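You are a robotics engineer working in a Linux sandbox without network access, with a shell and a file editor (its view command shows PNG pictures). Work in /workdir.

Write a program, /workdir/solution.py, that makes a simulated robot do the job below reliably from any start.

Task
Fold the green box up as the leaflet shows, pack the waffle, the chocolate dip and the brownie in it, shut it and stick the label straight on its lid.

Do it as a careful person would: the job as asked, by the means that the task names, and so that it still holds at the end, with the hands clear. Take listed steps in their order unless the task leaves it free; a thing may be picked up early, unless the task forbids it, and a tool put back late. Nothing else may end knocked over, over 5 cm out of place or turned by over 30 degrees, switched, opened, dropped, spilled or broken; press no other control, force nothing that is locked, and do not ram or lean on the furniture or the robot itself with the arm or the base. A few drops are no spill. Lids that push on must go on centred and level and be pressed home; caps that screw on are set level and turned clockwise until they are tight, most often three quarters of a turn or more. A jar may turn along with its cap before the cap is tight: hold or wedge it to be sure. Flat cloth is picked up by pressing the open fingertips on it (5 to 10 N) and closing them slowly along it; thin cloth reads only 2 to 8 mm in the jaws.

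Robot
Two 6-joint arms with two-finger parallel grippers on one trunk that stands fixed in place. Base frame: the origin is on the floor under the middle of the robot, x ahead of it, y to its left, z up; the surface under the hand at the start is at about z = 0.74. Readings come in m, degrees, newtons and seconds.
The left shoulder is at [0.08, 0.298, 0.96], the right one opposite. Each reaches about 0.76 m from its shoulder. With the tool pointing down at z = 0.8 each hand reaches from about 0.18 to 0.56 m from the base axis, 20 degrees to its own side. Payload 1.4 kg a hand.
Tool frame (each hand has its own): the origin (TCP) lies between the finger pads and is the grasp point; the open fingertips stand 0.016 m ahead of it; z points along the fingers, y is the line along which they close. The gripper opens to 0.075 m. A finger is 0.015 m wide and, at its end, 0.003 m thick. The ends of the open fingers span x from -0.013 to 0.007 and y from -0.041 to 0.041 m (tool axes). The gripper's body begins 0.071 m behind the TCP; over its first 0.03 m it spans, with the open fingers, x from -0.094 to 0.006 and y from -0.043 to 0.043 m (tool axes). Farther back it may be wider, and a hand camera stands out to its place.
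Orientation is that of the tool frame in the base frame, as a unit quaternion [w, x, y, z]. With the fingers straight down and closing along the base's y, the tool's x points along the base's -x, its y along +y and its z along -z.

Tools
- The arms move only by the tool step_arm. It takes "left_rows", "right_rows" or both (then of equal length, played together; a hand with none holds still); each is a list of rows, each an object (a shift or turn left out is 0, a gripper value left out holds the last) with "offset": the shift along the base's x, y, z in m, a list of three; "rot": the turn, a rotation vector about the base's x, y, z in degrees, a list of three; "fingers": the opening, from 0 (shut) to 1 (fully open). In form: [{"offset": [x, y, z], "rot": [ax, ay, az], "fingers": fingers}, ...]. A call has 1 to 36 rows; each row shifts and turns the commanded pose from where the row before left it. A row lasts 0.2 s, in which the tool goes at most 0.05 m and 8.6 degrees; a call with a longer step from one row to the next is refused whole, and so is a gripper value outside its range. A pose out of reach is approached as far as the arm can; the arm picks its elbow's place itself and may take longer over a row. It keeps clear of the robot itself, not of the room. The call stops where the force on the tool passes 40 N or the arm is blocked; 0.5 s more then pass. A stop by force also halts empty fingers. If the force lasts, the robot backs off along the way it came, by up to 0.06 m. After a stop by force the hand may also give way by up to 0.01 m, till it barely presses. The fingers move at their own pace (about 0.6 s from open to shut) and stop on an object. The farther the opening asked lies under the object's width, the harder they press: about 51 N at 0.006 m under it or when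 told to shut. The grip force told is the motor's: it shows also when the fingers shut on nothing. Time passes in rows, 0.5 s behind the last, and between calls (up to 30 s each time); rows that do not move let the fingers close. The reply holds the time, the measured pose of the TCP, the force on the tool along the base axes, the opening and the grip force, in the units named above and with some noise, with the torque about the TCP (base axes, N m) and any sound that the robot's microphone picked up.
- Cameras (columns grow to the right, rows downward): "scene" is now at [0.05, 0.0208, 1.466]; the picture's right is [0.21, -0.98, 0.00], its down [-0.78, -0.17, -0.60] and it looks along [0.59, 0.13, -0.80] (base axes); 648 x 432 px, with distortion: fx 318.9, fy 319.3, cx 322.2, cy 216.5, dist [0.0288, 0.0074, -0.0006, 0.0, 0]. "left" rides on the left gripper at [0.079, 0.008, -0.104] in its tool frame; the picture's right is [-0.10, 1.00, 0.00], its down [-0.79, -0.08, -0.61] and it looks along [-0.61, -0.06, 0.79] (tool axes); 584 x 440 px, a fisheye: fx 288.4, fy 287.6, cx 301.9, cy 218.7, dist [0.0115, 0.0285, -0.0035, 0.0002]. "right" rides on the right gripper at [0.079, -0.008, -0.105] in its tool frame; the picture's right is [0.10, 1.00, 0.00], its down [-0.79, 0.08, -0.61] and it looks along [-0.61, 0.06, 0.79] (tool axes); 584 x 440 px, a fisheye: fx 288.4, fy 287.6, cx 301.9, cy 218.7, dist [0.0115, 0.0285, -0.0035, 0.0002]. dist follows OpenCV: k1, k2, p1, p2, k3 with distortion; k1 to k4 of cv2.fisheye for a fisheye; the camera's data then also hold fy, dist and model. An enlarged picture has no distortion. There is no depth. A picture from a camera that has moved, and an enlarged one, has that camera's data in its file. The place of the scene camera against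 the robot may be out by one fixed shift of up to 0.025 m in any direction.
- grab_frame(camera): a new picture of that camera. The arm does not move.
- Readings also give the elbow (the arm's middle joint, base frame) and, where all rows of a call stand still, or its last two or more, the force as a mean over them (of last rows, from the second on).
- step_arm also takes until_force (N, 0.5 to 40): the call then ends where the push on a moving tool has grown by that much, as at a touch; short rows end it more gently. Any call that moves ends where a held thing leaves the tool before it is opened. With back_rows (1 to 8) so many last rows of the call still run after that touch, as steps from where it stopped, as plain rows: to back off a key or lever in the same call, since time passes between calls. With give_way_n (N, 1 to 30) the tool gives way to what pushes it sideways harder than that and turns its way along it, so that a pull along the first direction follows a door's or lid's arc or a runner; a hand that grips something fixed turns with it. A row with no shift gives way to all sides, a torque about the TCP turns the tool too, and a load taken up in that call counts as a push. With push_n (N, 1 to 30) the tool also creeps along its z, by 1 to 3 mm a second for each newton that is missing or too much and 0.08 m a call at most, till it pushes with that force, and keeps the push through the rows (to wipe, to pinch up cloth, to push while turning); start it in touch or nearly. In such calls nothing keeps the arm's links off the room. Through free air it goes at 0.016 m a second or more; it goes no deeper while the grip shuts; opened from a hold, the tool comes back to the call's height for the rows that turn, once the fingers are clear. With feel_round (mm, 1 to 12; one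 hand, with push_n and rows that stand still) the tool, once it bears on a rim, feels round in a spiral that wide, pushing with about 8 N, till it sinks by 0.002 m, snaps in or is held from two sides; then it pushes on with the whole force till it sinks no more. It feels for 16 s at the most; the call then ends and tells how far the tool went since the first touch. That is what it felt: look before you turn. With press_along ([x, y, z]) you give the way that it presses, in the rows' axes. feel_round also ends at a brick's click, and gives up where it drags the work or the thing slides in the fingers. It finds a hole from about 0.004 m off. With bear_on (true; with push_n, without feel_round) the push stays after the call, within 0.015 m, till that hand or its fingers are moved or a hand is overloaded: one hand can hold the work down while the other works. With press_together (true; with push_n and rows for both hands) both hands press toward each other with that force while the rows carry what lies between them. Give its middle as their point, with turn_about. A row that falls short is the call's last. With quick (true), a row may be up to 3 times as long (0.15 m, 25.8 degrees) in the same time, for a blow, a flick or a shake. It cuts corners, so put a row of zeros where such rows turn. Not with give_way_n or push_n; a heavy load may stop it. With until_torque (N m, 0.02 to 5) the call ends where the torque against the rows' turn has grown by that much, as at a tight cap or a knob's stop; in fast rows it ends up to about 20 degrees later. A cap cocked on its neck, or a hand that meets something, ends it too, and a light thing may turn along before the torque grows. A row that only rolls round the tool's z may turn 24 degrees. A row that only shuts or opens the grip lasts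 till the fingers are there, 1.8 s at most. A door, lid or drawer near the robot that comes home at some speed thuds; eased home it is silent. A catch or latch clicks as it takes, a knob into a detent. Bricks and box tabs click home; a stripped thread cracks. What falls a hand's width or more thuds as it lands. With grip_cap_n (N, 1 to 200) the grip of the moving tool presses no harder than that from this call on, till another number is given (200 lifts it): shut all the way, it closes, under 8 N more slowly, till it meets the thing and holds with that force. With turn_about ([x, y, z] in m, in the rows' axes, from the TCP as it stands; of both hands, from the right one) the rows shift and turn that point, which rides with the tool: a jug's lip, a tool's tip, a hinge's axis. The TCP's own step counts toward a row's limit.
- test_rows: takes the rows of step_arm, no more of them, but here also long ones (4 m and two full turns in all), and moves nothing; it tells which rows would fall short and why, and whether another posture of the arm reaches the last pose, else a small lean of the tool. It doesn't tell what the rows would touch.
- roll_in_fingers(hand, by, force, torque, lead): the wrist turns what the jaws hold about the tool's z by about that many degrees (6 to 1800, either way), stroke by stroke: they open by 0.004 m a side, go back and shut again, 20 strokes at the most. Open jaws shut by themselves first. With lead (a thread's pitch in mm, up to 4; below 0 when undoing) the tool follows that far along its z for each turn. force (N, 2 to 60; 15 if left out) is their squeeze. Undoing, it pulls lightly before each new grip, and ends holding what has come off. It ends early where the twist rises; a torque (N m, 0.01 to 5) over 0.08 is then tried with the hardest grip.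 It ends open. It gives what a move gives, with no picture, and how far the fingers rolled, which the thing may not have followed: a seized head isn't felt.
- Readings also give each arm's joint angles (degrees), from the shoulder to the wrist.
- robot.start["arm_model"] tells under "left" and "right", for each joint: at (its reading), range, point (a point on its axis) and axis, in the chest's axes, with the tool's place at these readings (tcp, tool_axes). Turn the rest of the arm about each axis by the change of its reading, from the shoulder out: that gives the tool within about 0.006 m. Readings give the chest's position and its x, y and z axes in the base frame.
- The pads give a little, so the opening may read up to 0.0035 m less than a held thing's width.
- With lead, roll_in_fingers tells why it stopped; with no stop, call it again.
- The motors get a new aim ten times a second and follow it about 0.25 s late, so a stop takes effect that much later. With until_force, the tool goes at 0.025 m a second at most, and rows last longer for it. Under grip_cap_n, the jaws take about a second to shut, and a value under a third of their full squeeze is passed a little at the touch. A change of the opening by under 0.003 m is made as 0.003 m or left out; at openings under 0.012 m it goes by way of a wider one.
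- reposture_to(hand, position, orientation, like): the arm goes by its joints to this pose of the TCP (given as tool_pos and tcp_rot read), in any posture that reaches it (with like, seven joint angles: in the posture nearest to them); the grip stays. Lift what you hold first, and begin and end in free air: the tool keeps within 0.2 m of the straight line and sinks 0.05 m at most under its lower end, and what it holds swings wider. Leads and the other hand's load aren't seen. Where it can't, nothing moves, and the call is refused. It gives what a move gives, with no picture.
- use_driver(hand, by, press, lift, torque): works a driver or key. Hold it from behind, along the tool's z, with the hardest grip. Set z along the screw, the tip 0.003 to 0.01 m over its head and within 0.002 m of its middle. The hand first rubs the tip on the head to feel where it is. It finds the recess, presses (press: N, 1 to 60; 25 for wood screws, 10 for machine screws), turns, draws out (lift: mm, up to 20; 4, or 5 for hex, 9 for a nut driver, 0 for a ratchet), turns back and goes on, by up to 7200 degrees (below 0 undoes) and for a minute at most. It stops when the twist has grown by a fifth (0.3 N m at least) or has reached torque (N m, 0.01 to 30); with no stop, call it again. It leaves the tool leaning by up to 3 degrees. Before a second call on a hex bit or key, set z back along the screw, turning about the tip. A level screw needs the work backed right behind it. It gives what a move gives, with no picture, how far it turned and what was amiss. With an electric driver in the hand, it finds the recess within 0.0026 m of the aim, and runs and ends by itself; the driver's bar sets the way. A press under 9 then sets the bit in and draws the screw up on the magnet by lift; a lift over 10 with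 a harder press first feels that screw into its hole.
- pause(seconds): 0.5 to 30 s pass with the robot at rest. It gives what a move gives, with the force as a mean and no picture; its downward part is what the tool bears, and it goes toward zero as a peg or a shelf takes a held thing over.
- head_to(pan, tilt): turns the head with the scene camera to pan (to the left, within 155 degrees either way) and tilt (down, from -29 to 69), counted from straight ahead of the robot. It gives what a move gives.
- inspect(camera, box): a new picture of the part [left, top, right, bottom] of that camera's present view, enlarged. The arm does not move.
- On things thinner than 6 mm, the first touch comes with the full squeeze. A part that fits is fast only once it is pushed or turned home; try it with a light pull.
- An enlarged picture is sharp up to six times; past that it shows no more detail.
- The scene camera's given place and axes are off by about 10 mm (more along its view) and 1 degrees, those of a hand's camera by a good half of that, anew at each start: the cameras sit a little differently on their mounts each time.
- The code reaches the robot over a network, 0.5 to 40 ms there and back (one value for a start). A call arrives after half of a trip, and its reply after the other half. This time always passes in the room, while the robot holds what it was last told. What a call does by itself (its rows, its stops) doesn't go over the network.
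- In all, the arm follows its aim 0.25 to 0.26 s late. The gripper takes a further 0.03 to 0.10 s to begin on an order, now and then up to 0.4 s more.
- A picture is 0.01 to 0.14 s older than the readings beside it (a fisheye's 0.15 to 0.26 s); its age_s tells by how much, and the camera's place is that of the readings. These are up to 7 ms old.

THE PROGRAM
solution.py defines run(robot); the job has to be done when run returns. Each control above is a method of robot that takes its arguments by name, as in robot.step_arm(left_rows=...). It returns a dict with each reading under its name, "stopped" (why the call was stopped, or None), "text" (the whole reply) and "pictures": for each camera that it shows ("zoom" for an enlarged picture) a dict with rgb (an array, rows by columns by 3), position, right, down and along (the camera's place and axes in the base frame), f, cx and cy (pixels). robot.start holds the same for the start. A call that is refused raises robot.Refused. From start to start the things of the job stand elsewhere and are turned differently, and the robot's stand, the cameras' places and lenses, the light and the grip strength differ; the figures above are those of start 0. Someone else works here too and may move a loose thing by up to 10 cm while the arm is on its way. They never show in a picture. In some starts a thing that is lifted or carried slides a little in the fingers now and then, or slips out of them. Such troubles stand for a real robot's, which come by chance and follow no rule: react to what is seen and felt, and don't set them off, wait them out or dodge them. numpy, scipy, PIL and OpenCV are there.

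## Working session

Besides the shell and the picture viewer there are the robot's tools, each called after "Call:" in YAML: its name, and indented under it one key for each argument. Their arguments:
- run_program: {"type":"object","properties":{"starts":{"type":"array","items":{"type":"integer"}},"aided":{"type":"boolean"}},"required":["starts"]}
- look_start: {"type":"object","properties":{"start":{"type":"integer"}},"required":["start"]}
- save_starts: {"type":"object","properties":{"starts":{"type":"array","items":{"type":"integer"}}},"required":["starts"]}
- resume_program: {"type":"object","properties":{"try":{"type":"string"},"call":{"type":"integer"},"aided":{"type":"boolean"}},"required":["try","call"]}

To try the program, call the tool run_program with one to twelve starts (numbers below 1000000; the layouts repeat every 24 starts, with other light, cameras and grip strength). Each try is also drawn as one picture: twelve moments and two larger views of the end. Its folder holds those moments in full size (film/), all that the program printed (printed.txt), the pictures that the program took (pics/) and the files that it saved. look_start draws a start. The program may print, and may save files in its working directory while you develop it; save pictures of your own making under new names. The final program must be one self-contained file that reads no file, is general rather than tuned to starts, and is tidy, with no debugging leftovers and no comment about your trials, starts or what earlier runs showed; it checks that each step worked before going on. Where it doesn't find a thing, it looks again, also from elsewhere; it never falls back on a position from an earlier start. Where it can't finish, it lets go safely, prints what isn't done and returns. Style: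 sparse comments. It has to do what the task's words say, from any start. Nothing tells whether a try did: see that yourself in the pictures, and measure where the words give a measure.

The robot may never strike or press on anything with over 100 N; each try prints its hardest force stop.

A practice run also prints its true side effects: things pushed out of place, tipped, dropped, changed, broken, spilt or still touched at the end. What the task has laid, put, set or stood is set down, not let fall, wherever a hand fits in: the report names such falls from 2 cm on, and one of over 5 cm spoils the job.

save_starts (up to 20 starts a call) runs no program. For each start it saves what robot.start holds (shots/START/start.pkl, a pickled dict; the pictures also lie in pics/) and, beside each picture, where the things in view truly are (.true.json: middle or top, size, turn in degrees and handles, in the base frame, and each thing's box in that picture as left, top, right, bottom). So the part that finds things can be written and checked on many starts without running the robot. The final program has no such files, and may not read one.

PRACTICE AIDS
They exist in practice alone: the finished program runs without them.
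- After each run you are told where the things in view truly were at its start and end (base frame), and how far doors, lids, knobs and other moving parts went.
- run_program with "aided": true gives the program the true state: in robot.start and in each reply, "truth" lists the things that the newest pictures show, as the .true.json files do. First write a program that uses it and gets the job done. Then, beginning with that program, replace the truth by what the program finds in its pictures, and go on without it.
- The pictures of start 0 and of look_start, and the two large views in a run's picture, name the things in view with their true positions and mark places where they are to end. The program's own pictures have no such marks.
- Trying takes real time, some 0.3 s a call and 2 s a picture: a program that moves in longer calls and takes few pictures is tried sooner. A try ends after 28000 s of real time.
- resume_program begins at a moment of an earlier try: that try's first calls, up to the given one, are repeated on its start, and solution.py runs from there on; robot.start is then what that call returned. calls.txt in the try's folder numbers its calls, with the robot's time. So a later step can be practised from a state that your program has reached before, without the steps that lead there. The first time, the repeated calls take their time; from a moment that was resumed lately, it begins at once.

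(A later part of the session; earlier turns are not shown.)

```bash
cd /workdir && cat src/00_head.py src/10_model.py src/35_see.py
```

```text
import re
from contextlib import suppress
from itertools import chain, islice, product

import numpy as np
import cv2
from scipy.ndimage import map_coordinates
from scipy.optimize import least_squares, minimize
from scipy.spatial import cKDTree
from scipy.spatial.transform import Rotation

HANDS = ("left", "right")
TABLE = 0.74


# ---------------------------------------------------------------- geometry

def unit(v):
    v = np.asarray(v, float)
    return v / (np.linalg.norm(v) + 1e-12)


def expm(w):
    return cv2.Rodrigues(np.asarray(w, float))[0]


def logm(R):
    return Rotation.from_matrix(R).as_rotvec()


def rx(deg):
    return expm([np.radians(deg), 0, 0])


def ry(deg):
    return expm([0, np.radians(deg), 0])


def rz(deg):
    return expm([0, 0, np.radians(deg)])


def pose(p=(0, 0, 0), R=None):
    T = np.eye(4)
    T[:3, 3] = p
    if R is not None:
        T[:3, :3] = R
    return T


def inv(T):
    return pose(-T[:3, :3].T @ T[:3, 3], T[:3, :3].T)


def apply(T, P):
    return np.asarray(P, float) @ T[:3, :3].T + T[:3, 3]


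def hinge(point, axis, rad):
    R = expm(np.asarray(axis, float) * rad)
    return pose(point - R @ point, R)


def blend(A, B, s):
    turn = logm(B[:3, :3] @ A[:3, :3].T)
    return pose(A[:3, 3] + s * (B[:3, 3] - A[:3, 3]), expm(s * turn) @ A[:3, :3])


def gap(A, B):
    return np.linalg.norm(B[:3, 3] - A[:3, 3]), np.degrees(np.linalg.norm(logm(B[:3, :3] @ A[:3, :3].T)))


def polar(degrees, radius):
    return radius * np.cos(np.radians(degrees)), radius * np.sin(np.radians(degrees))


def tan(degrees):
    return np.tan(np.radians(degrees))


def wrap(deg):
    return (deg + 180.0) % 360.0 - 180.0


def yaw_of(T):
    return np.degrees(np.arctan2(T[1, 0], T[0, 0]))


def read_pose(reply, hand):
    w, x, y, z = reply[hand + "_tcp_rot"]
    return pose(reply[hand + "_tool_pos"], Rotation.from_quat([x, y, z, w]).as_matrix())


DOWN = np.diag([-1.0, 1.0, -1.0])
REAL_JOINTS = [0, 1, 3, 4, 5, 6]


def read_joints(reply, hand):
    return np.radians(np.array(reply[hand + "_joint angles"], float)[REAL_JOINTS])


class Chain:
    """Kinematics of one arm, in the base frame."""

    def __init__(self, start, hand):
        m = start["arm_model"][hand]
        chest = pose(start["chest position"], np.array(start["chest axes"], float).T)
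        self.zero = np.radians(np.array(m["at"], float)[REAL_JOINTS])
        self.low, self.high = np.radians(np.array(m["range"], float)[REAL_JOINTS]).T
        self.points = apply(chest, np.array(m["point"], float)[REAL_JOINTS])
        self.axes = np.array([chest[:3, :3] @ unit(a) for a in np.array(m["axis"], float)[REAL_JOINTS]])
        R = Rotation.from_matrix(np.array(m["tool_axes"], float).T).as_matrix()
        self.home = chest @ pose(m["tcp"], R)

    def frames(self, q):
        T, points, axes = np.eye(4), np.zeros((6, 3)), np.zeros((6, 3))
        for i in range(6):
            points[i] = T[:3, :3] @ self.points[i] + T[:3, 3]
            axes[i] = T[:3, :3] @ self.axes[i]
            T = T @ hinge(self.points[i], self.axes[i], q[i] - self.zero[i])
        return T @ self.home, points, axes

    def fk(self, q):
        return self.frames(q)[0]

    def jacobian(self, q):
        T, points, axes = self.frames(q)
        return T, np.vstack([np.cross(axes, T[:3, 3] - points).T, axes.T])

    def ik(self, goal, q, margin=(0.0, 0.0), stiff=0.15):
        low, high = self.low + margin[0], self.high - margin[1]
        q = np.array(q, float)
        weight = np.array([1, 1, 1, stiff, stiff, stiff])
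        for _ in range(40):
            T, J = self.jacobian(q)
            e = np.r_[goal[:3, 3] - T[:3, 3], logm(goal[:3, :3] @ T[:3, :3].T)] * weight
            J = J * weight[:, None]
            for _ in range(3):
                dq = np.linalg.solve(J.T @ J + 2e-5 * np.eye(6), J.T @ e)
                stuck = ((q <= low) & (dq < 0)) | ((q >= high) & (dq > 0))
                if not stuck.any():
                    break
                J[:, stuck] = 0
            before, q = q, np.clip(q + dq * min(1.0, 0.35 / (np.abs(dq).max() + 1e-9)), low, high)
            if np.abs(q - before).max() < 5e-5:
                break
        return q, np.abs(e).max()
# ---------------------------------------------------------------- the box
# Box frame: origin in the middle of its floor, x to its right, y toward the lid, z up.

def mirrored(points, sx=1, sy=1):
    return [(sx * x, sy * y) for x, y in points][::sx * sy]


def box_panels():
    """name: (parent, point on the crease, axis of folding, outline), in mm on the flat blank."""
    ear = [(100, 65), (152.5, 65), (156.3, 68.8), (156.3, 110.7), (131, 125), (100, 127)]
    wing = [(92.2, 132.7), (101.5, 133.7), (110.5, 137.5), (120.3, 144.3), (131.5, 155.5), (143, 171),
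            (150.3, 182.5), (150.3, 221.5), (92.2, 242.5)]
    corner = [(87, 249.1), (87, 289), (85, 297.5), (79.5, 305.5), (73.5, 309.2), (65, 311)]
    notch = [(-11, -129.3), (-9.5, -123.6), (-5.5, -119.6), (0, -118.1), (5.5, -119.6), (9.5, -123.6), (11, -129.3)]

    def rect(x0, x1, y0, y1):
        return [(x0, y0), (x1, y0), (x1, y1), (x0, y1)]

    panels = {
        "floor": (None, (0, 0), (1, 0), rect(-103.3, 103.3, -61.6, 61.6)),
        "front": ("floor", (0, -61.6), (-1, 0), [(-100, -129.3)] + notch + [(100, -129.3), (100, -61.6), (-100, -61.6)]),
        "back": ("floor", (0, 61.6), (1, 0), rect(-100, 100, 61.6, 129.7)),
        "lid": ("back", (0, 129.7), (1, 0), rect(-92.2, 92.2, 129.7, 249.1)),
        "tuck": ("lid", (0, 249.1), (1, 0), corner + mirrored(corner, -1)),
    }
    for s, side in ((-1, "L"), (1, "R")):
        axis = (0, -s)
        panels["fear" + side] = ("front", (100 * s, 0), axis, mirrored(ear, s, -1))
        panels["bear" + side] = ("back", (100 * s, 0), axis, mirrored(ear, s))
        panels["wing" + side] = ("lid", (92.2 * s, 0), axis, mirrored(wing, s))
        panels["outer" + side] = ("floor", (103.3 * s, 0), axis, mirrored(rect(103.3, 171.3, -62.7, 62.7), s))
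        panels["top" + side] = ("outer" + side, (171.3 * s, 0), axis, mirrored(rect(171.3, 178.1, -58.2, 58.2), s))
        panels["inner" + side] = ("top" + side, (178.1 * s, 0), axis,
                                  mirrored([(178.1, -58.2), (242.5, -55.5), (242.5, 55.5), (178.1, 58.2)], s))
    return {name: (parent, np.array([*point, 0]) / 1000, np.array([*axis, 0.0]),
                   np.array([(x, y, 0) for x, y in outline]) / 1000)
            for name, (parent, point, axis, outline) in panels.items()}


PANELS = box_panels()
CREASES = [name for name in PANELS if name != "floor"]
CARD = 0.0016


def panel_poses(T, angles):
    """With its back wall half raised, the box may have rocked back till the lid lies on the table."""
    poses = {}
    if angles.get("rocked"):
        T = T @ hinge(*PANELS["back"][1:3], -np.radians(angles["back"]))
    for name, (parent, point, axis, _) in PANELS.items():
        poses[name] = T if parent is None else poses[parent] @ hinge(point, axis, np.radians(angles.get(name, 0.0)))
    return poses


def inside(outline, P):
    x, y = P[:, 0, None], P[:, 1, None]
    a, b = outline, np.roll(outline, -1, 0)
    dy = np.where(b[:, 1] == a[:, 1], 1e-12, b[:, 1] - a[:, 1])
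    crossing = ((a[:, 1] > y) != (b[:, 1] > y)) & (x < a[:, 0] + (y - a[:, 1]) * (b[:, 0] - a[:, 0]) / dy)
    return crossing.sum(1) % 2 == 1


def edge_samples(step=0.005):
    """Points along every panel's outline: place, direction, panel, and whether it is a cut edge."""
    points, tangents, owners = [], [], []
    for k, (_, _, _, outline) in enumerate(PANELS.values()):
        for a, b in zip(outline, np.roll(outline, -1, 0)):
            n = int(round(np.linalg.norm(b - a) / step))
            for i in range(n):
                points.append(a + (b - a) * (i + 0.5) / n)
                tangents.append(unit(b - a))
                owners.append(k)
    points, tangents = np.array(points), np.array(tangents)
    outward = np.cross(tangents, [0, 0, 1.0])
    cut = ~np.any([inside(p[3], points + 0.001 * outward) for p in PANELS.values()], 0)
    open_edge = ~np.any([inside(p[3], points + 0.006 * outward) for p in PANELS.values()], 0)
    return points, tangents, outward, np.array(owners), cut, open_edge


EDGE_POINT, EDGE_ALONG, EDGE_OUT, EDGE_OWNER, EDGE_CUT, EDGE_OPEN = edge_samples()
UPRIGHT = {name: 0.0 if name.startswith(("lid", "tuck", "wing")) else 90.0 for name in CREASES}
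SHUT = dict.fromkeys(CREASES, 90.0)


def mm(*values):
    return np.array(values, float) / 1000


def grid(xs, ys):
    return np.array([(x, y, 0) for x in xs for y in ys], float)


def face_samples(outline, step=0.008):
    P = grid(*(np.linspace(a + 2e-4, b - 2e-4, int((b - a) / step) + 2) for a, b in zip(outline.min(0)[:2], outline.max(0)[:2])))
    return P[inside(outline, P)]


FACES = {name: face_samples(panel[3]) for name, panel in PANELS.items()}


def box_points(B, angles):
    return np.concatenate([apply(T, FACES[name]) for name, T in panel_poses(B, angles).items()])


# ---------------------------------------------------------------- cameras

class View:
    """A picture with its camera; T maps camera axes (right, down, along) to the base frame."""

    def __init__(self, picture):
        self.rgb = np.asarray(picture["rgb"])
        R = np.array([picture["right"], picture["down"], picture["along"]], float).T
        self.T = pose(picture["position"], Rotation.from_matrix(R).as_matrix())
        self.f = np.array([picture["f"], picture.get("fy", picture["f"])], float)
        self.c = np.array([picture["cx"], picture["cy"]], float)
        self.model = picture.get("model")
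        self.dist = np.array(picture.get("dist", np.zeros(5)), float)
        self.size = np.array(self.rgb.shape[1::-1])
        smooth = cv2.GaussianBlur(self.rgb.astype(np.float32), (0, 0), 0.7)
        table = self.table_colour(smooth)
        self.grey = table.mean()
        balanced = smooth * self.grey / table
        r, g, b = np.moveaxis(np.where(smooth > 249, balanced.max(-1, keepdims=True), balanced), -1, 0)
        self.light = (r + g + b) / 3
        self.green = g - (r + b) / 2
        self.greenness = np.minimum(g - r, 1.6 * (g - b)) / (g + 12)
        self.warmth = np.minimum(r - b, 2.5 * (r - g)) / (r + b + 20)
        self.yellowness = (g - b) / (g + b + 10)

    def table_colour(self, rgb):
        """The table is plain grey, so it shows the camera's colour cast."""
        pixels = self.project(grid(np.arange(0.3, 0.8, 0.01), np.arange(-0.55, 0.55, 0.01)) + [0, 0, TABLE])
        x, y = pixels[self.within(pixels)].astype(int).T
        colours = np.r_[rgb[y, x], np.full((9, 3), 128, np.float32)]
        r, g, b = colours.T
        return np.median(colours[(g >= 0.6 * np.percentile(g, 80)) & (g < 1.14 * np.maximum(r, b)) & (r < 1.6 * b)], 0)

    def project(self, P, T=None):
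        T = self.T if T is None else T
        d = (np.asarray(P, float) - T[:3, 3]) @ T[:3, :3]
        k = self.dist
        if self.model == "fisheye":
            r = np.hypot(d[..., 0], d[..., 1]) + 1e-12
            t = np.minimum(np.arctan2(r, d[..., 2]), 1.7)
            m = d[..., :2] * (t * (1 + t**2 * (k[0] + t**2 * (k[1] + t**2 * (k[2] + t**2 * k[3])))) / r)[..., None]
        else:
            m = d[..., :2] / np.maximum(d[..., 2:], 1e-3)
            if self.model:
                x, y = m[..., 0], m[..., 1]
                r2 = np.minimum(x * x + y * y, 3.0)
                s = 1 + r2 * (k[0] + r2 * (k[1] + r2 * k[4]))
                m = np.stack([x * s + 2 * k[2] * x * y + k[3] * (r2 + 2 * x * x),
                              y * s + k[2] * (r2 + 2 * y * y) + 2 * k[3] * x * y], -1)
        return m * self.f + self.c

    def rays(self, pixels):
        m = ((np.asarray(pixels, float) - self.c) / self.f).reshape(-1, 1, 2)
        if self.model == "fisheye":
            m = cv2.fisheye.undistortPoints(m, np.eye(3), self.dist[:4])
        elif self.model:
            m = cv2.undistortPoints(m, np.eye(3), self.dist)
        d = np.c_[m.reshape(-1, 2), np.ones(len(m))] @ self.T[:3, :3].T
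        return d / np.linalg.norm(d, axis=1, keepdims=True)

    def on_plane(self, pixels, z):
        d = self.rays(pixels)
        return self.T[:3, 3] + d * ((z - self.T[2, 3]) / np.minimum(d[:, 2], -1e-3))[:, None]

    def within(self, pixels, border=3):
        ok = np.all((pixels > border) & (pixels < self.size - 1 - border), -1)
        if self.model == "fisheye":
            ok &= np.linalg.norm((pixels - self.c) / self.f, axis=-1) < 1.02
        return ok

    def sample(self, layer, pixels):
        return map_coordinates(layer, [pixels[..., 1], pixels[..., 0]], order=1, mode="nearest")


def nudge(T, x):
    return pose(T[:3, 3] + x[:3], expm(x[3:6]) @ T[:3, :3])
# ---------------------------------------------------------------- seeing the box

def owner_map():
    """Which panel each square millimetre of the blank belongs to."""
    owners = np.full((640, 640), -1, np.int16)
    for k, (_, _, _, outline) in enumerate(PANELS.values()):
        cv2.fillPoly(owners, [np.round((outline[:, :2] * 1000 + 320) * 8).astype(np.int32)], k, shift=3)
    return owners


OWNERS = owner_map()
EDGE_BESIDE = OWNERS[tuple(np.round((EDGE_POINT + 0.002 * EDGE_OUT)[:, 1::-1] * 1000 + 320).astype(int).T)]

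# How far inside the card's edge the green ends, in pixels: where the brown cut shows, and elsewhere.
INSET = 0.8, 0.2
SWING = {"fron": (0, 120), "fear": (-80, 132), "bear": (0, 132), "back": (0, 94), "lid": (-20, 92), "tuck": (0, 140),
         "wing": (-8, 132), "oute": (0, 96), "topL": (0, 100), "topR": (0, 100), "inne": (0, 112)}


def ridge_points(view, gx, gy, where, least):
    """Places, to a fraction of a pixel, and directions of the steepest slopes."""
    strength = np.hypot(gx, gy)
    y, x = np.nonzero(where & (strength > least))
    p, n, here = np.c_[x, y].astype(float), np.c_[gx[y, x], gy[y, x]] / strength[y, x, None], strength[y, x]
    before, after = view.sample(strength, p - n), view.sample(strength, p + n)
    p = p + n * (0.5 * (before - after) / np.minimum(before - 2 * here + after, -1e-9))[:, None]
    return np.c_[p, n][(here >= before) & (here > after)]


def slopes(layer):
    return cv2.Sobel(layer, cv2.CV_32F, 1, 0) / 8, cv2.Sobel(layer, cv2.CV_32F, 0, 1) / 8


def balls_mask(view, centres, radii):
    mask = np.zeros(view.light.shape, np.uint8)
    depth = (centres - view.T[:3, 3]) @ view.T[:3, 2]
    for p, r in zip(view.project(centres[depth > 0.1]), (radii / depth)[depth > 0.1] * view.f[0]):
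        cv2.circle(mask, tuple(int(v) for v in np.clip(p, -9999, 9999)), int(r), 1, -1)
    return mask


class Sighting:
    """Fits the box's place and its creases' angles to one picture; `hidden` marks where other things may cover it."""

    SPACE = np.array([1, 1, 6, 6])

    def __init__(self, view, hidden):
        self.view = view
        green = (view.greenness > 0.13).astype(np.uint8)
        covered = cv2.morphologyEx(hidden & (1 - green), cv2.MORPH_OPEN, square(7))
        self.free = 1 - cv2.dilate(covered, square(5))
        deep = cv2.erode(green, square(5))
        shades = ridge_points(view, *slopes(np.log(view.light + 8)), deep > 0, 0.055)
        self.points = np.r_[ridge_points(view, *slopes(-np.clip(view.greenness, 0.03, 0.22)), self.free > deep, 0.022), shades, shades * [1, 1, -1, -1]]
        self.tree = cKDTree(self.points * self.SPACE)
        self.some = self.points[np.round(self.points[:, :2]).astype(int)[np.arange(len(self.points)), np.abs(self.points[:, 2:]).argmin(1)] % 3 == 0]
        self.evidence = (2.0 * cv2.morphologyEx(green, cv2.MORPH_CLOSE, square(5)) - 1).astype(np.float32)
        self.evidence = cv2.resize(self.evidence * (1 - covered), None, fx=0.5, fy=0.5, interpolation=cv2.INTER_AREA)

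    def outline(self, B, angles, only=slice(None)):
        """The panels' poses, the camera's place in each, and points round the faces that are turned to it."""
        poses = np.array(list(panel_poses(B, angles).values()))
        eye = np.einsum("kji,kj->ki", poses[:, :3, :3], self.view.T[:3, 3] - poses[:, :3, 3])
        owner = EDGE_OWNER[only]
        local = EDGE_POINT[only] - np.outer(eye[owner, 2] < 0, [0, 0, CARD])
        return poses, eye, np.einsum("nij,nj->ni", poses[owner, :3, :3], local) + poses[owner, :3, 3]

    def silhouette(self, poses):
        mask = np.zeros(self.evidence.shape, np.uint8)
        corners = self.view.project(np.concatenate([apply(T, panel[3]) for T, panel in zip(poses, PANELS.values())]))
        for polygon in np.split(np.clip(corners * 4 - 2, -9999, 9999).astype(np.int32), np.cumsum([len(p[3]) for p in PANELS.values()])[:-1]):
            cv2.fillPoly(mask, [polygon], 1, shift=3)
        return mask

    def edges(self, B, angles):
        """The box's edges that should show: their numbers, pixels with outward directions, and lengths; also the panels' poses."""
        poses, eye, P = self.outline(B, angles)
        i = np.nonzero(EDGE_CUT | (np.sum(poses[EDGE_OWNER, :3, 2] * poses[EDGE_BESIDE, :3, 2], 1) < 0.85))[0]
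        local = (P[i] - poses[:, None, :3, 3]) @ poses[:, :3, :3] + [0, 0, CARD / 2]
        k, j = np.nonzero((local[..., 2] * eye[:, None, 2] < 0) & (np.abs(local[..., 2]) > CARD))
        A, C = local[k, j], eye[k]
        x, y = np.clip((A + (C - A) * (A[:, 2:] / (A[:, 2:] - C[:, 2:])))[:, :2] * 1000 + 320.5, 0, 639).astype(int).T
        i = np.delete(i, j[OWNERS[y, x] == k])
        sight = eye[EDGE_OWNER[i]] - EDGE_POINT[i]
        striped = EDGE_CUT[i] & (np.sum(sight * EDGE_OUT[i], 1) > 0)
        out = EDGE_OUT[i] - np.outer(np.sign(sight[:, 2]) * striped, [0, 0, 1])
        p, along, out = self.view.project(P[i] + 0.001 * np.einsum("nij,cnj->cni", poses[EDGE_OWNER[i], :3, :3], [0 * out, EDGE_ALONG[i], out]))
        n = (along - p)[:, ::-1] * [-1, 1]
        length = np.linalg.norm(n, axis=1) + 1e-9
        n *= (np.sign(np.sum(n * (out - p), 1)) / length)[:, None]
        x, y = np.clip(p + 0.5, 0, self.view.size - 1).astype(int).T
        ok = self.view.within(p) & (self.free[y, x] > 0)
        return i[ok], np.c_[p - n * np.where(striped, *INSET)[:, None], n][ok], length[ok], poses

    def score(self, B, angles, blur):
        """How much of the picture's edges and green this shape explains, less what it would show and isn't there."""
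        i, model, length, poses = self.edges(B, angles)
        if len(i) < 10:
            return -1e4
        missing = 1 - np.exp(-0.5 * (self.tree.query(model * self.SPACE, distance_upper_bound=4 * blur)[0] / (blur + 0.7)) ** 2)
        d, k = cKDTree(model * self.SPACE).query(self.some * self.SPACE, distance_upper_bound=3.5 + 2 * blur)
        seen, k = self.some[np.isfinite(d)], k[np.isfinite(d)]
        explained = np.exp(-0.5 * (np.sum((seen - model[k])[:, :2] * model[k, 2:], 1) / blur) ** 2)
        return (3 * explained.sum() - 5 * (missing * length) @ np.where(EDGE_CUT[i], 0.6, 0.15)
                + 0.5 * cv2.sumElems(self.evidence * self.silhouette(poses))[0])

    def locate(self, B, angles, reach=40, turns=range(-18, 19, 3)):
        """The box's rough place, by its green alone."""
        best, padded = (-np.inf, B), np.pad(self.evidence, reach)
        for turn in turns:
            turned = slid(B, [0, 0, np.radians(turn)])
            match = cv2.matchTemplate(padded, self.silhouette(panel_poses(turned, angles).values()).astype(np.float32), cv2.TM_CCORR)
            _, most, _, spot = cv2.minMaxLoc(match)
            middle = self.view.project(B[:3, 3])
            a, b = self.view.on_plane([middle, middle + 2 * (np.array(spot) - reach)], TABLE)
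            best = max(best, (most - abs(turn), shifted(turned, b - a)), key=lambda b: b[0])
        return best[1]

    def refine(self, B, angles, loose, reaches):
        """Draws the model's edges onto the picture's; `loose` tells for each crease by how much it may be off."""
        names, given = list(loose), np.array([angles[name] for name in loose])
        x, spread = np.zeros(3 + len(names)), np.r_[20, 20, 10, list(loose.values())]

        def shape(x):
            return slid(B, x[:3] * [0.001, 0.001, np.pi / 180]), {**angles, **dict(zip(names, given + x[3:]))}

        for reach in reaches:
            i, model, length, _ = self.edges(*shape(x))
            d, k = self.tree.query(model * self.SPACE, distance_upper_bound=reach + 1.5)
            ok = np.isfinite(d)
            i, model, length = i[ok], model[ok], length[ok]
            error = np.sum((self.points[k[ok]] - model)[:, :2] * model[:, 2:], 1)
            now, *moved = (self.view.project(self.outline(*shape(x + dx), i)[2]) for dx in np.r_[[0 * x], 0.02 * np.eye(len(x))])
            J = np.clip(np.sum((moved - now) * model[:, 2:], -1).T / 0.02, -12, 12)
            weight = 0.3 * length * np.where(EDGE_CUT[i], 1, 0.5) / (1 + (2.5 * error / reach) ** 2)
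            x += np.linalg.solve(J.T * weight @ J + np.diag(spread ** -2.0), J.T * weight @ error - x / spread ** 2)
        return shape(x)

    def search(self, B, angles, names, loose, trust=12):
        """The best angles for these creases, out of their whole swing; the present ones have a lead of `trust`."""
        steps = {1: [2 if names[0] == "back" else 4], 2: [6, 10], 3: [8, 14, 22]}[len(names)]
        tries = np.array([[angles[name] for name in names], *product(*(np.arange(*SWING[name[:4]], step) for name, step in zip(names, steps)))])
        scores = np.array([self.score(B, {**angles, **dict(zip(names, row))}, 1.5 + len(names)) for row in tries])
        found = []
        for k in range(4):
            row = tries[scores.argmax() if k else 0]
            scores[(np.abs(tries - row) <= np.multiply(steps, 1.6 if k else 0.5)).all(1)] = -np.inf
            shape = self.refine(B, {**angles, **dict(zip(names, row))}, {name: 25 if name in names else loose[name] for name in loose}, (6, 4, 2.5))
            found.append((self.score(*shape, 1.2) + trust * (k == 0), shape))
        return max(found, key=lambda f: f[0])[1]

    def doubt(self, B, angles):
        """For each panel, the length of its cut edges that show in the picture and of those that fail to."""
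        i, model, length, _ = self.edges(B, angles)
        there = self.tree.query(model * self.SPACE)[0] < 3
        return {name: [5 * length[EDGE_CUT[i] & (EDGE_OWNER[i] == k) & (there == t)].sum() for t in (True, False)] for k, name in enumerate(PANELS)}

    def follow(self, B, angles, groups, locked):
        """The shape nearest to this one. The creases in `groups` have been worked on; other bent ones may have given a little."""
        loose = {name: 3.0 for name in CREASES if name not in locked and (abs(angles[name]) > 6 or name in " ".join(groups))}
        B, angles = self.refine(B, angles, {}, (8, 5, 3))
        for names in groups:
            B, angles = self.search(B, angles, names.split(), loose)
        B, angles = self.refine(B, angles, loose, (4, 2.5))
        for name in CREASES:
            there, missing = self.doubt(B, angles)[name]
            if name not in locked and not name.startswith(("top", "inner")) and missing > 15 + 0.4 * there:
                loose[name] = 3.0
                B, angles = self.search(B, angles, [name], loose, 40)
        return self.refine(B, angles, {name: 2.0 if name.startswith(("top", "inner")) else 6.0 for name in loose}, (2.5, 2))

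    def fit(self, B, angles, groups, locked):
        """The box's place and angles, and the length of its edges that then show and that fail to."""
        best = self.follow(B, angles, groups, locked)
        changes = [{}] + [{names.split()[0]: w, "rocked": False} for names in groups[:1] for w in (25.0, 55.0, 88.0)]
        if not locked and (angles["back"] > 6 or "back" in groups):
            changes.insert(1, {"back": 28.0 if "back" in groups else angles["back"], "rocked": not angles.get("rocked")})
        for guess in ({**angles, **change} for change in changes):
            there, missing = np.sum(list(self.doubt(*best).values()), 0)
            if missing > 0.15 * there:
                best = max(best, self.follow(self.locate(B, guess), guess, groups, locked), key=lambda shape: self.score(*shape, 1.2))
        return *best, *np.sum(list(self.doubt(*best).values()), 0)
```

```bash
cd /workdir && cat src/50_job.py src/30_calib.py
```

```text
# ---------------------------------------------------------------- the job

HEAD_TILT = 57


def tool(tip, along, camera):
    """Tool pose with the fingertips at tip, the fingers along `along` and the camera's side toward `camera`."""
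    z = unit(along)
    x = unit(np.asarray(camera, float) - z * np.dot(camera, z))
    R = np.array([x, np.cross(z, x), z]).T
    return pose(np.asarray(tip, float) - R @ TIP, R)


class Cell(Rig):
    """The robot with its cameras."""

    def __init__(self, robot):
        super().__init__(robot)
        self.scene_fix = np.eye(4)
        self.B = None
        self.angles = dict.fromkeys(CREASES, 0.0)
        self.locked, self.packed, self.food = set(), set(), {}
        self.attempt = 0

    def force(self, *newtons):
        return self.B[:3, :3] @ np.array(newtons, float)

    def rest_pose(self, arm):
        return pose([0.24, -0.47 * arm.side, 0.99], rz(-25 * arm.side) @ DOWN)

    def obstacles(self):
        return cKDTree(box_points(self.B, self.angles))

    def transit(self, arm, first, last):
        """Poses from here to `first`, and on to `last` by a way that keeps the arm off the box and the other arm."""
        if self.B is None:
            return [arm.true_pose(q) for q in arm.route([first, last])]
        obstacles = self.obstacles()
        A, C = first[:3, 3], last[:3, 3]
        near, out = min(A[0], C[0], self.B[0, 3]), -arm.side * max(-arm.side * A[1], -arm.side * C[1])
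        ways = [[]] + [[pose([max(near - back, 0.28), out - arm.side * wide, max(A[2], C[2]) + up], blend(first, last, s)[:3, :3])]
                       for back, wide, up in ((0.03, 0, 0), (0.07, 0.04, 0.02), (0.11, 0.09, 0.04)) for s in (1, 0)]
        ways += [[shifted(first, [-back, 0, up]), shifted(last, [-back, 0, up])] for back, up in ((0.04, 0.03), (0, 0.07), (-0.05, 0))]
        ways += [[shifted(last, [ahead, -arm.side * 0.12, 0])] for ahead in (0, 0.05)]
        inner = min(A, C, key=lambda p: np.linalg.norm(p - self.B[:3, 3]))

        def beside(wide, back, up, s):
            return pose(np.maximum(inner + self.force(arm.side * wide, -back, up), [0.28, -1, 0]), blend(first, last, s)[:3, :3])

        ways += [[beside(wide, back, up, s)] for back, up in ((0.07, 0), (0.12, 0.02)) for wide in (0.1, 0.17, 0.03) for s in (0.5, inner is C)]
        for x in np.random.default_rng(0).uniform((0.2, 0, 0, 0, 0.04, 0.02, 0), (0.36, 0.12, 0.06, 1, 0.18, 0.12, 0.04), (30, 7)):
            ways.append([beside(*x[:4]), beside(*x[4:], inner is C)][::1 if inner is C else -1])
        best = -np.inf, None
        for via in ways:
            path = arm.route([first, *via, last])
            start = np.argmin([gap(arm.true_pose(q), first) @ np.array([1, 0.001]) for q in path])
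            rooms = np.array([np.r_[arm.room(q, obstacles), self.apart({arm: q}) + 0.01] for q in path[start:]])
            spare = (rooms - np.minimum(0.018, np.minimum(rooms[0], rooms[-1]) - 0.004)).min()
            best = max(best, (spare, path), key=lambda b: b[0])
            if spare >= 0:
                break
        self.trace_route(arm, [w is via for w in ways].index(True), best[0], rooms)
        return [arm.true_pose(q) for q in best[1]]

    def park(self, arms=None, fingers=None):
        try:
            self.play({arm: self.transit(arm, lifted(arm.goal, 0.16), self.rest_pose(arm)) for arm in arms or self.arms}, fingers)
        except Trouble:
            for arm in arms or self.arms:
                self.unwind(arm)

    def unwind(self, arm):
        """Lifts a hand that can't follow its path, and has the robot take it to rest by its joints."""
        T = self.rest_pose(arm)
        with suppress(Trouble):
            self.send({arm: [(shifted(arm.told, [0.02, 0, 0.1]), None)]})
        with suppress(self.robot.Refused):
            x, y, z, w = Rotation.from_matrix(T[:3, :3]).as_quat()
            self.take(self.robot.reposture_to(hand=arm.hand, position=T[:3, 3].tolist(), orientation=[w, x, y, z],
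                                              like=np.insert(np.degrees(arm.posture(T)), 2, 0).tolist()))
        arm.restart(self.reply)

    def approach(self, arm, T, fingers, clear=0.11, tolerance=0.0015):
        """Up, across at a height of `clear` over the table, and down to T, slowly at the end."""
        path = self.transit(arm, lifted(arm.goal, clear), lifted(raised(T, 0.025), clear))
        path += line(path[-1], raised(T, 0.025), 0.04, 7) + line(raised(T, 0.025), T, 0.006)
        self.play({arm: path}, fingers, {arm: np.zeros(3)})
        if tolerance:
            self.settle([arm], tolerance)

    def release(self, arm, opening=0.022, back=0.09):
        """Takes the load off, opens the jaws a little more and draws the hand back along the fingers."""
        arm.contact = TIP
        self.play({arm: [arm.T] * 3}, loads={arm: np.zeros(3)})
        if opening:
            self.grip(arm, min(1.0, (arm.width + opening) / OPEN), grip_cap_n=200)
        self.go({arm: arm.goal @ pose([0, 0, -back])})

    def trying(self, step, *args):
        """Does a step; where it is stopped or out of reach, the hands that made it draw back."""
        busy = [arm for arm in args if isinstance(arm, Arm)] or self.arms
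        try:
            step(*args)
            return True
        except Trouble as trouble:
            note("trying", trouble)
            for arm in busy:
                for back in (0.06, 0.03):
                    with suppress(Trouble):
                        self.release(arm, 0.012, back)
                        break
            return False

    def scene(self):
        view = View(self.robot.grab_frame(camera="scene")["pictures"]["scene"])
        view.T = self.scene_fix @ view.T
        return view

    def zoom(self, points, margin=12):
        """An enlarged scene picture of these points."""
        pixels = self.wide.project(points)
        low = np.maximum(pixels.min(0) - margin, 0)
        high = np.minimum(pixels.max(0) + margin, self.wide.size - 1)
        view = View(self.robot.inspect(camera="scene", box=[int(v) for v in (*low, *high)])["pictures"]["zoom"])
        view.T = self.scene_fix @ view.T
        return view

    def hand_view(self, arm):
        view = View(self.robot.grab_frame(camera=arm.hand)["pictures"][arm.hand])
        view.T = arm.T @ arm.mount
        return view

    def sight_poses(self, arm, B):
        """Varied poses from which the hand's camera sees the blank."""
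        rng = np.random.default_rng(3)
        middle = apply(B, mm(0, 50, 0))
        poses = []
        for roll in (-75, -50, -25, 0, 0, 25, 50, 75, 95):
            for _ in range(300):
                R = (rx(arm.side * rng.uniform(-5, 50)) @ ry(rng.uniform(-40, 15))
                     @ rz(arm.side * (roll + rng.uniform(-12, 12))) @ DOWN)
                T = pose([rng.uniform(0.28, 0.48), -arm.side * rng.uniform(-0.06, 0.2), rng.uniform(0.865, 0.90)], R)
                eye = T @ arm.mount
                look = eye[:3, 2]
                spot = eye[:3, 3] + look * (TABLE - eye[2, 3]) / min(look[2], -0.01)
                if (look[2] < -0.55 and eye[2, 3] > 0.9 and np.linalg.norm(spot - middle) < 0.15
                        and arm.reaches(line(poses[-1] if poses else self.rest_pose(arm), T, 0.1, 25)) is not None):
                    poses.append(T)
                    break
        return poses

    def sights_of_blank(self, arm, B):
        sights = []
        for T in self.sight_poses(arm, B):
            self.play({arm: line(arm.goal, T, 0.045, 7.5) + [T]})
            view = self.hand_view(arm)
            seen = camera_from_blank(view, B)
            if seen is not None:
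                sights.append((arm.q.copy(), arm.way.copy(), seen, view))
        self.park([arm])
        return sights

    def calibrate(self):
        """Uses the flat blank as a target for all three cameras; it has to lie still till they have all seen it."""
        self.park(fingers=1.0)
        for self.pan in (0, 0, 12, -12):
            self.robot.head_to(pan=self.pan, tilt=HEAD_TILT)
            self.wide = self.scene()
            B = find_blank(self.wide)
            scene_in_blank = camera_from_blank(self.wide, B)
            if scene_in_blank is None:
                continue
            sights = {arm: self.sights_of_blank(arm, B) for arm in self.arms}
            note("sights", [len(s) for s in sights.values()])
            if min(map(len, sights.values())) >= 4 and gap(B, find_blank(self.scene())) @ np.array([1, 0.002]) < 0.016:
                break
        else:
            raise Trouble("the flat box was not found")
        tips = {arm: fingertips([s[3] for s in sights[arm]], arm.mount) for arm in self.arms}
        self.B = calibrate(self.arms, sights, tips, scene_in_blank, self.wide.T, B)
        self.correct_scene(self.B @ scene_in_blank @ inv(self.wide.T))

    def correct_scene(self, T):
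        self.scene_fix, self.wide.T = T @ self.scene_fix, T @ self.wide.T
# ---------------------------------------------------------------- finding the blank, calibrating

def square(size):
    return np.ones((size, size), np.uint8)


def find_shape(view, layer, z, outlines, turns, where=None, against=None, cell=0.003):
    """How well these outlines match the layer at their best place on the plane z, and that place on the table.

    The layer should be 1 within them and 0 round them, or within the outlines `against`."""
    def drawn(polygons, yaw):
        shape = np.zeros((2 * half + 1,) * 2, np.uint8)
        for P in polygons:
            cv2.fillPoly(shape, [np.round(((P @ rz(yaw).T)[:, :2] / cell + half) * 8).astype(np.int32)], 1, shift=3)
        return shape.astype(np.float32)

    half = int(np.linalg.norm(np.concatenate(outlines), axis=1).max() / cell) + 5
    xs, ys = np.meshgrid(np.arange(0.05, 1.05, cell), np.arange(-0.7, 0.8, cell))
    P = np.stack([xs, ys, 0 * xs + z], -1)
    pixels = view.project(P)
    seen = (view.sample(layer, pixels) * view.within(pixels)).astype(np.float32)
    allowed, found = np.uint8(where(P) if where else xs > 0), []
    for yaw in turns:
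        shape = drawn(outlines, yaw)
        stencil = shape - (drawn(against, yaw) if against else cv2.dilate(shape, square(7)) - shape)
        _, most, _, (col, row) = cv2.minMaxLoc(cv2.filter2D(seen, -1, stencil / shape.sum(), borderType=cv2.BORDER_CONSTANT), allowed)
        found.append((most, pose([xs[row, col], ys[row, col], TABLE], rz(yaw))))
    return max(found, key=lambda f: f[0])


def find_blank(view):
    """Rough pose of the flat blank."""
    outlines = [panel[3] for panel in PANELS.values()]
    return raised(find_shape(view, np.float32(view.greenness > 0.15), TABLE, outlines, range(0, 360, 4), cell=0.005)[1], CARD)


def outline_points(view, T, B, reach):
    """Where the blank's outline shows in the picture, near where it is expected."""
    P = apply(B, EDGE_POINT[EDGE_OPEN])
    p = view.project(P, T)
    along = view.project(P + 1e-3 * EDGE_ALONG[EDGE_OPEN] @ B[:3, :3].T, T) - p
    outward = view.project(P + 1e-3 * EDGE_OUT[EDGE_OPEN] @ B[:3, :3].T, T) - p
    n = np.c_[-along[:, 1], along[:, 0]] / (np.linalg.norm(along, axis=1, keepdims=True) + 1e-9)
    n *= np.sign(np.sum(n * outward, 1))[:, None]
    s = np.arange(-reach - 3, reach + 3.01, 0.5)
    scan = p[:, None] + n[:, None] * s[None, :, None]
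    green, hue, light = (view.sample(layer, scan) for layer in (view.green, view.greenness, view.light))
    fall = green[:, 4:-8] - green[:, 8:-4]
    onto_table = (hue[:, :-12] > 0.15) & (hue[:, 12:] < 0.12) & (light[:, 12:] > 0.75 * light[:, :-12])
    i = np.argmax(fall * onto_table, 1)
    k = np.arange(len(P))
    good = (fall[k, i] > 5) & onto_table[k, i] & view.within(p, 6) & (i > 0) & (i < fall.shape[1] - 1)
    i = np.clip(i, 1, fall.shape[1] - 2)
    a, b, c = fall[k, i - 1], fall[k, i], fall[k, i + 1]
    offset = s[6:-6][i] + 0.5 * np.clip(0.5 * (a - c) / np.minimum(a - 2 * b + c, -1e-6), -1, 1)
    return EDGE_POINT[EDGE_OPEN][good], (p + n * offset[:, None])[good], n[good]


def camera_from_blank(view, B, reaches=(30, 20, 10, 5, 3, 2)):
    """The camera's pose in the blank's frame, or None."""
    T = view.T
    for reach in reaches:
        P, seen, n = outline_points(view, T, B, reach)
        if len(P) < 60:
            return None
        P = apply(B, P)
        fit = least_squares(lambda x: np.r_[np.sum((view.project(P, nudge(T, x)) - seen) * n, 1), x * reach * 4],
                            np.zeros(6), loss="cauchy", f_scale=max(0.5, reach / 5), x_scale=[1, 1, 1, 4, 4, 4])
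        T = nudge(T, fit.x)
    return inv(B) @ T if len(P) > 120 and np.median(np.abs(fit.fun)) < 0.35 else None


TIP_SEEN = np.array([[0.0042, -0.0393, 0.016], [0.0042, 0.0393, 0.016]])


def fingertips(views, mount):
    """The two open fingertips' pixels in a hand camera."""
    light = np.median([v.light for v in views], 0)
    tips = []
    for guess in views[0].project(TIP_SEEN, mount):
        x, y = np.round(guess).astype(int)
        patch = cv2.resize(light[y - 28:y + 29, x - 28:x + 29], None, fx=4, fy=4, interpolation=cv2.INTER_CUBIC)
        dark = (patch < (np.percentile(patch, 3) + np.percentile(patch, 60)) / 2).astype(np.uint8)
        count, labels, stats, _ = cv2.connectedComponentsWithStats(dark)
        if count < 2:
            return None
        rows, cols = np.nonzero(labels == 1 + stats[1:, cv2.CC_STAT_AREA].argmax())
        if rows.min() < 4:
            return None
        tips.append((np.array([cols[rows < rows.min() + 6].mean(), rows.min() - 0.5]) + 0.5) / 4 - 0.5 + [x - 28, y - 28])
    return np.array(tips)


def calibrate(arms, sights, tips, scene_in_blank, scene_given, B):
    """Fit both arms' joint offsets, bases and camera mounts, and the blank's place, to the sights of the blank."""
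    flex = {arm: [arm.flex(q, way) for q, way, _, _ in sights[arm]] for arm in arms}

    def unpack(x):
        blank = pose(B[:3, 3] + [x[0], x[1], 0], expm([0, 0, x[2]]) @ B[:3, :3])
        parts = []
        for arm, y in zip(arms, x[3:].reshape(2, 18)):
            shoulder = pose(arm.chain.points[1])
            parts.append((y[:6], nudge(shoulder, y[6:12]) @ inv(shoulder), nudge(arm.mount, y[12:]), y))
        return blank, parts

    def difference(A, C):
        return np.r_[(A[:3, 3] - C[:3, 3]) * 1000, logm(A[:3, :3] @ C[:3, :3].T) * 180]

    def residuals(x):
        blank, parts = unpack(x)
        r = [difference(blank @ scene_in_blank, scene_given) * [0.05, 0.05, 0.05, 0.2, 0.2, 0.2]]
        for arm, (offsets, base, mount, y) in zip(arms, parts):
            for (q, _, seen, _), bend in zip(sights[arm], flex[arm]):
                r.append(difference(base @ arm.chain.fk(q + offsets + bend) @ mount, blank @ seen))
            if tips[arm] is not None:
                r.append((sights[arm][0][3].project(TIP_SEEN, mount) - tips[arm]).ravel())
            r.append(y * np.repeat([30, 30, 120, 60, 70, 70], 3))
        return np.concatenate(r)

    fit = least_squares(residuals, np.zeros(39), loss="soft_l1", x_scale=0.01)
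    blank, parts = unpack(fit.x)
    for arm, (offsets, base, mount, _) in zip(arms, parts):
        arm.offsets, arm.base, arm.mount = offsets, base, mount
        arm.goal = arm.true_pose(arm.aim)
    return blank


def slid(B, x):
    return pose(B[:3, 3] + [x[0], x[1], 0], expm([0, 0, x[2]]) @ B[:3, :3])
```

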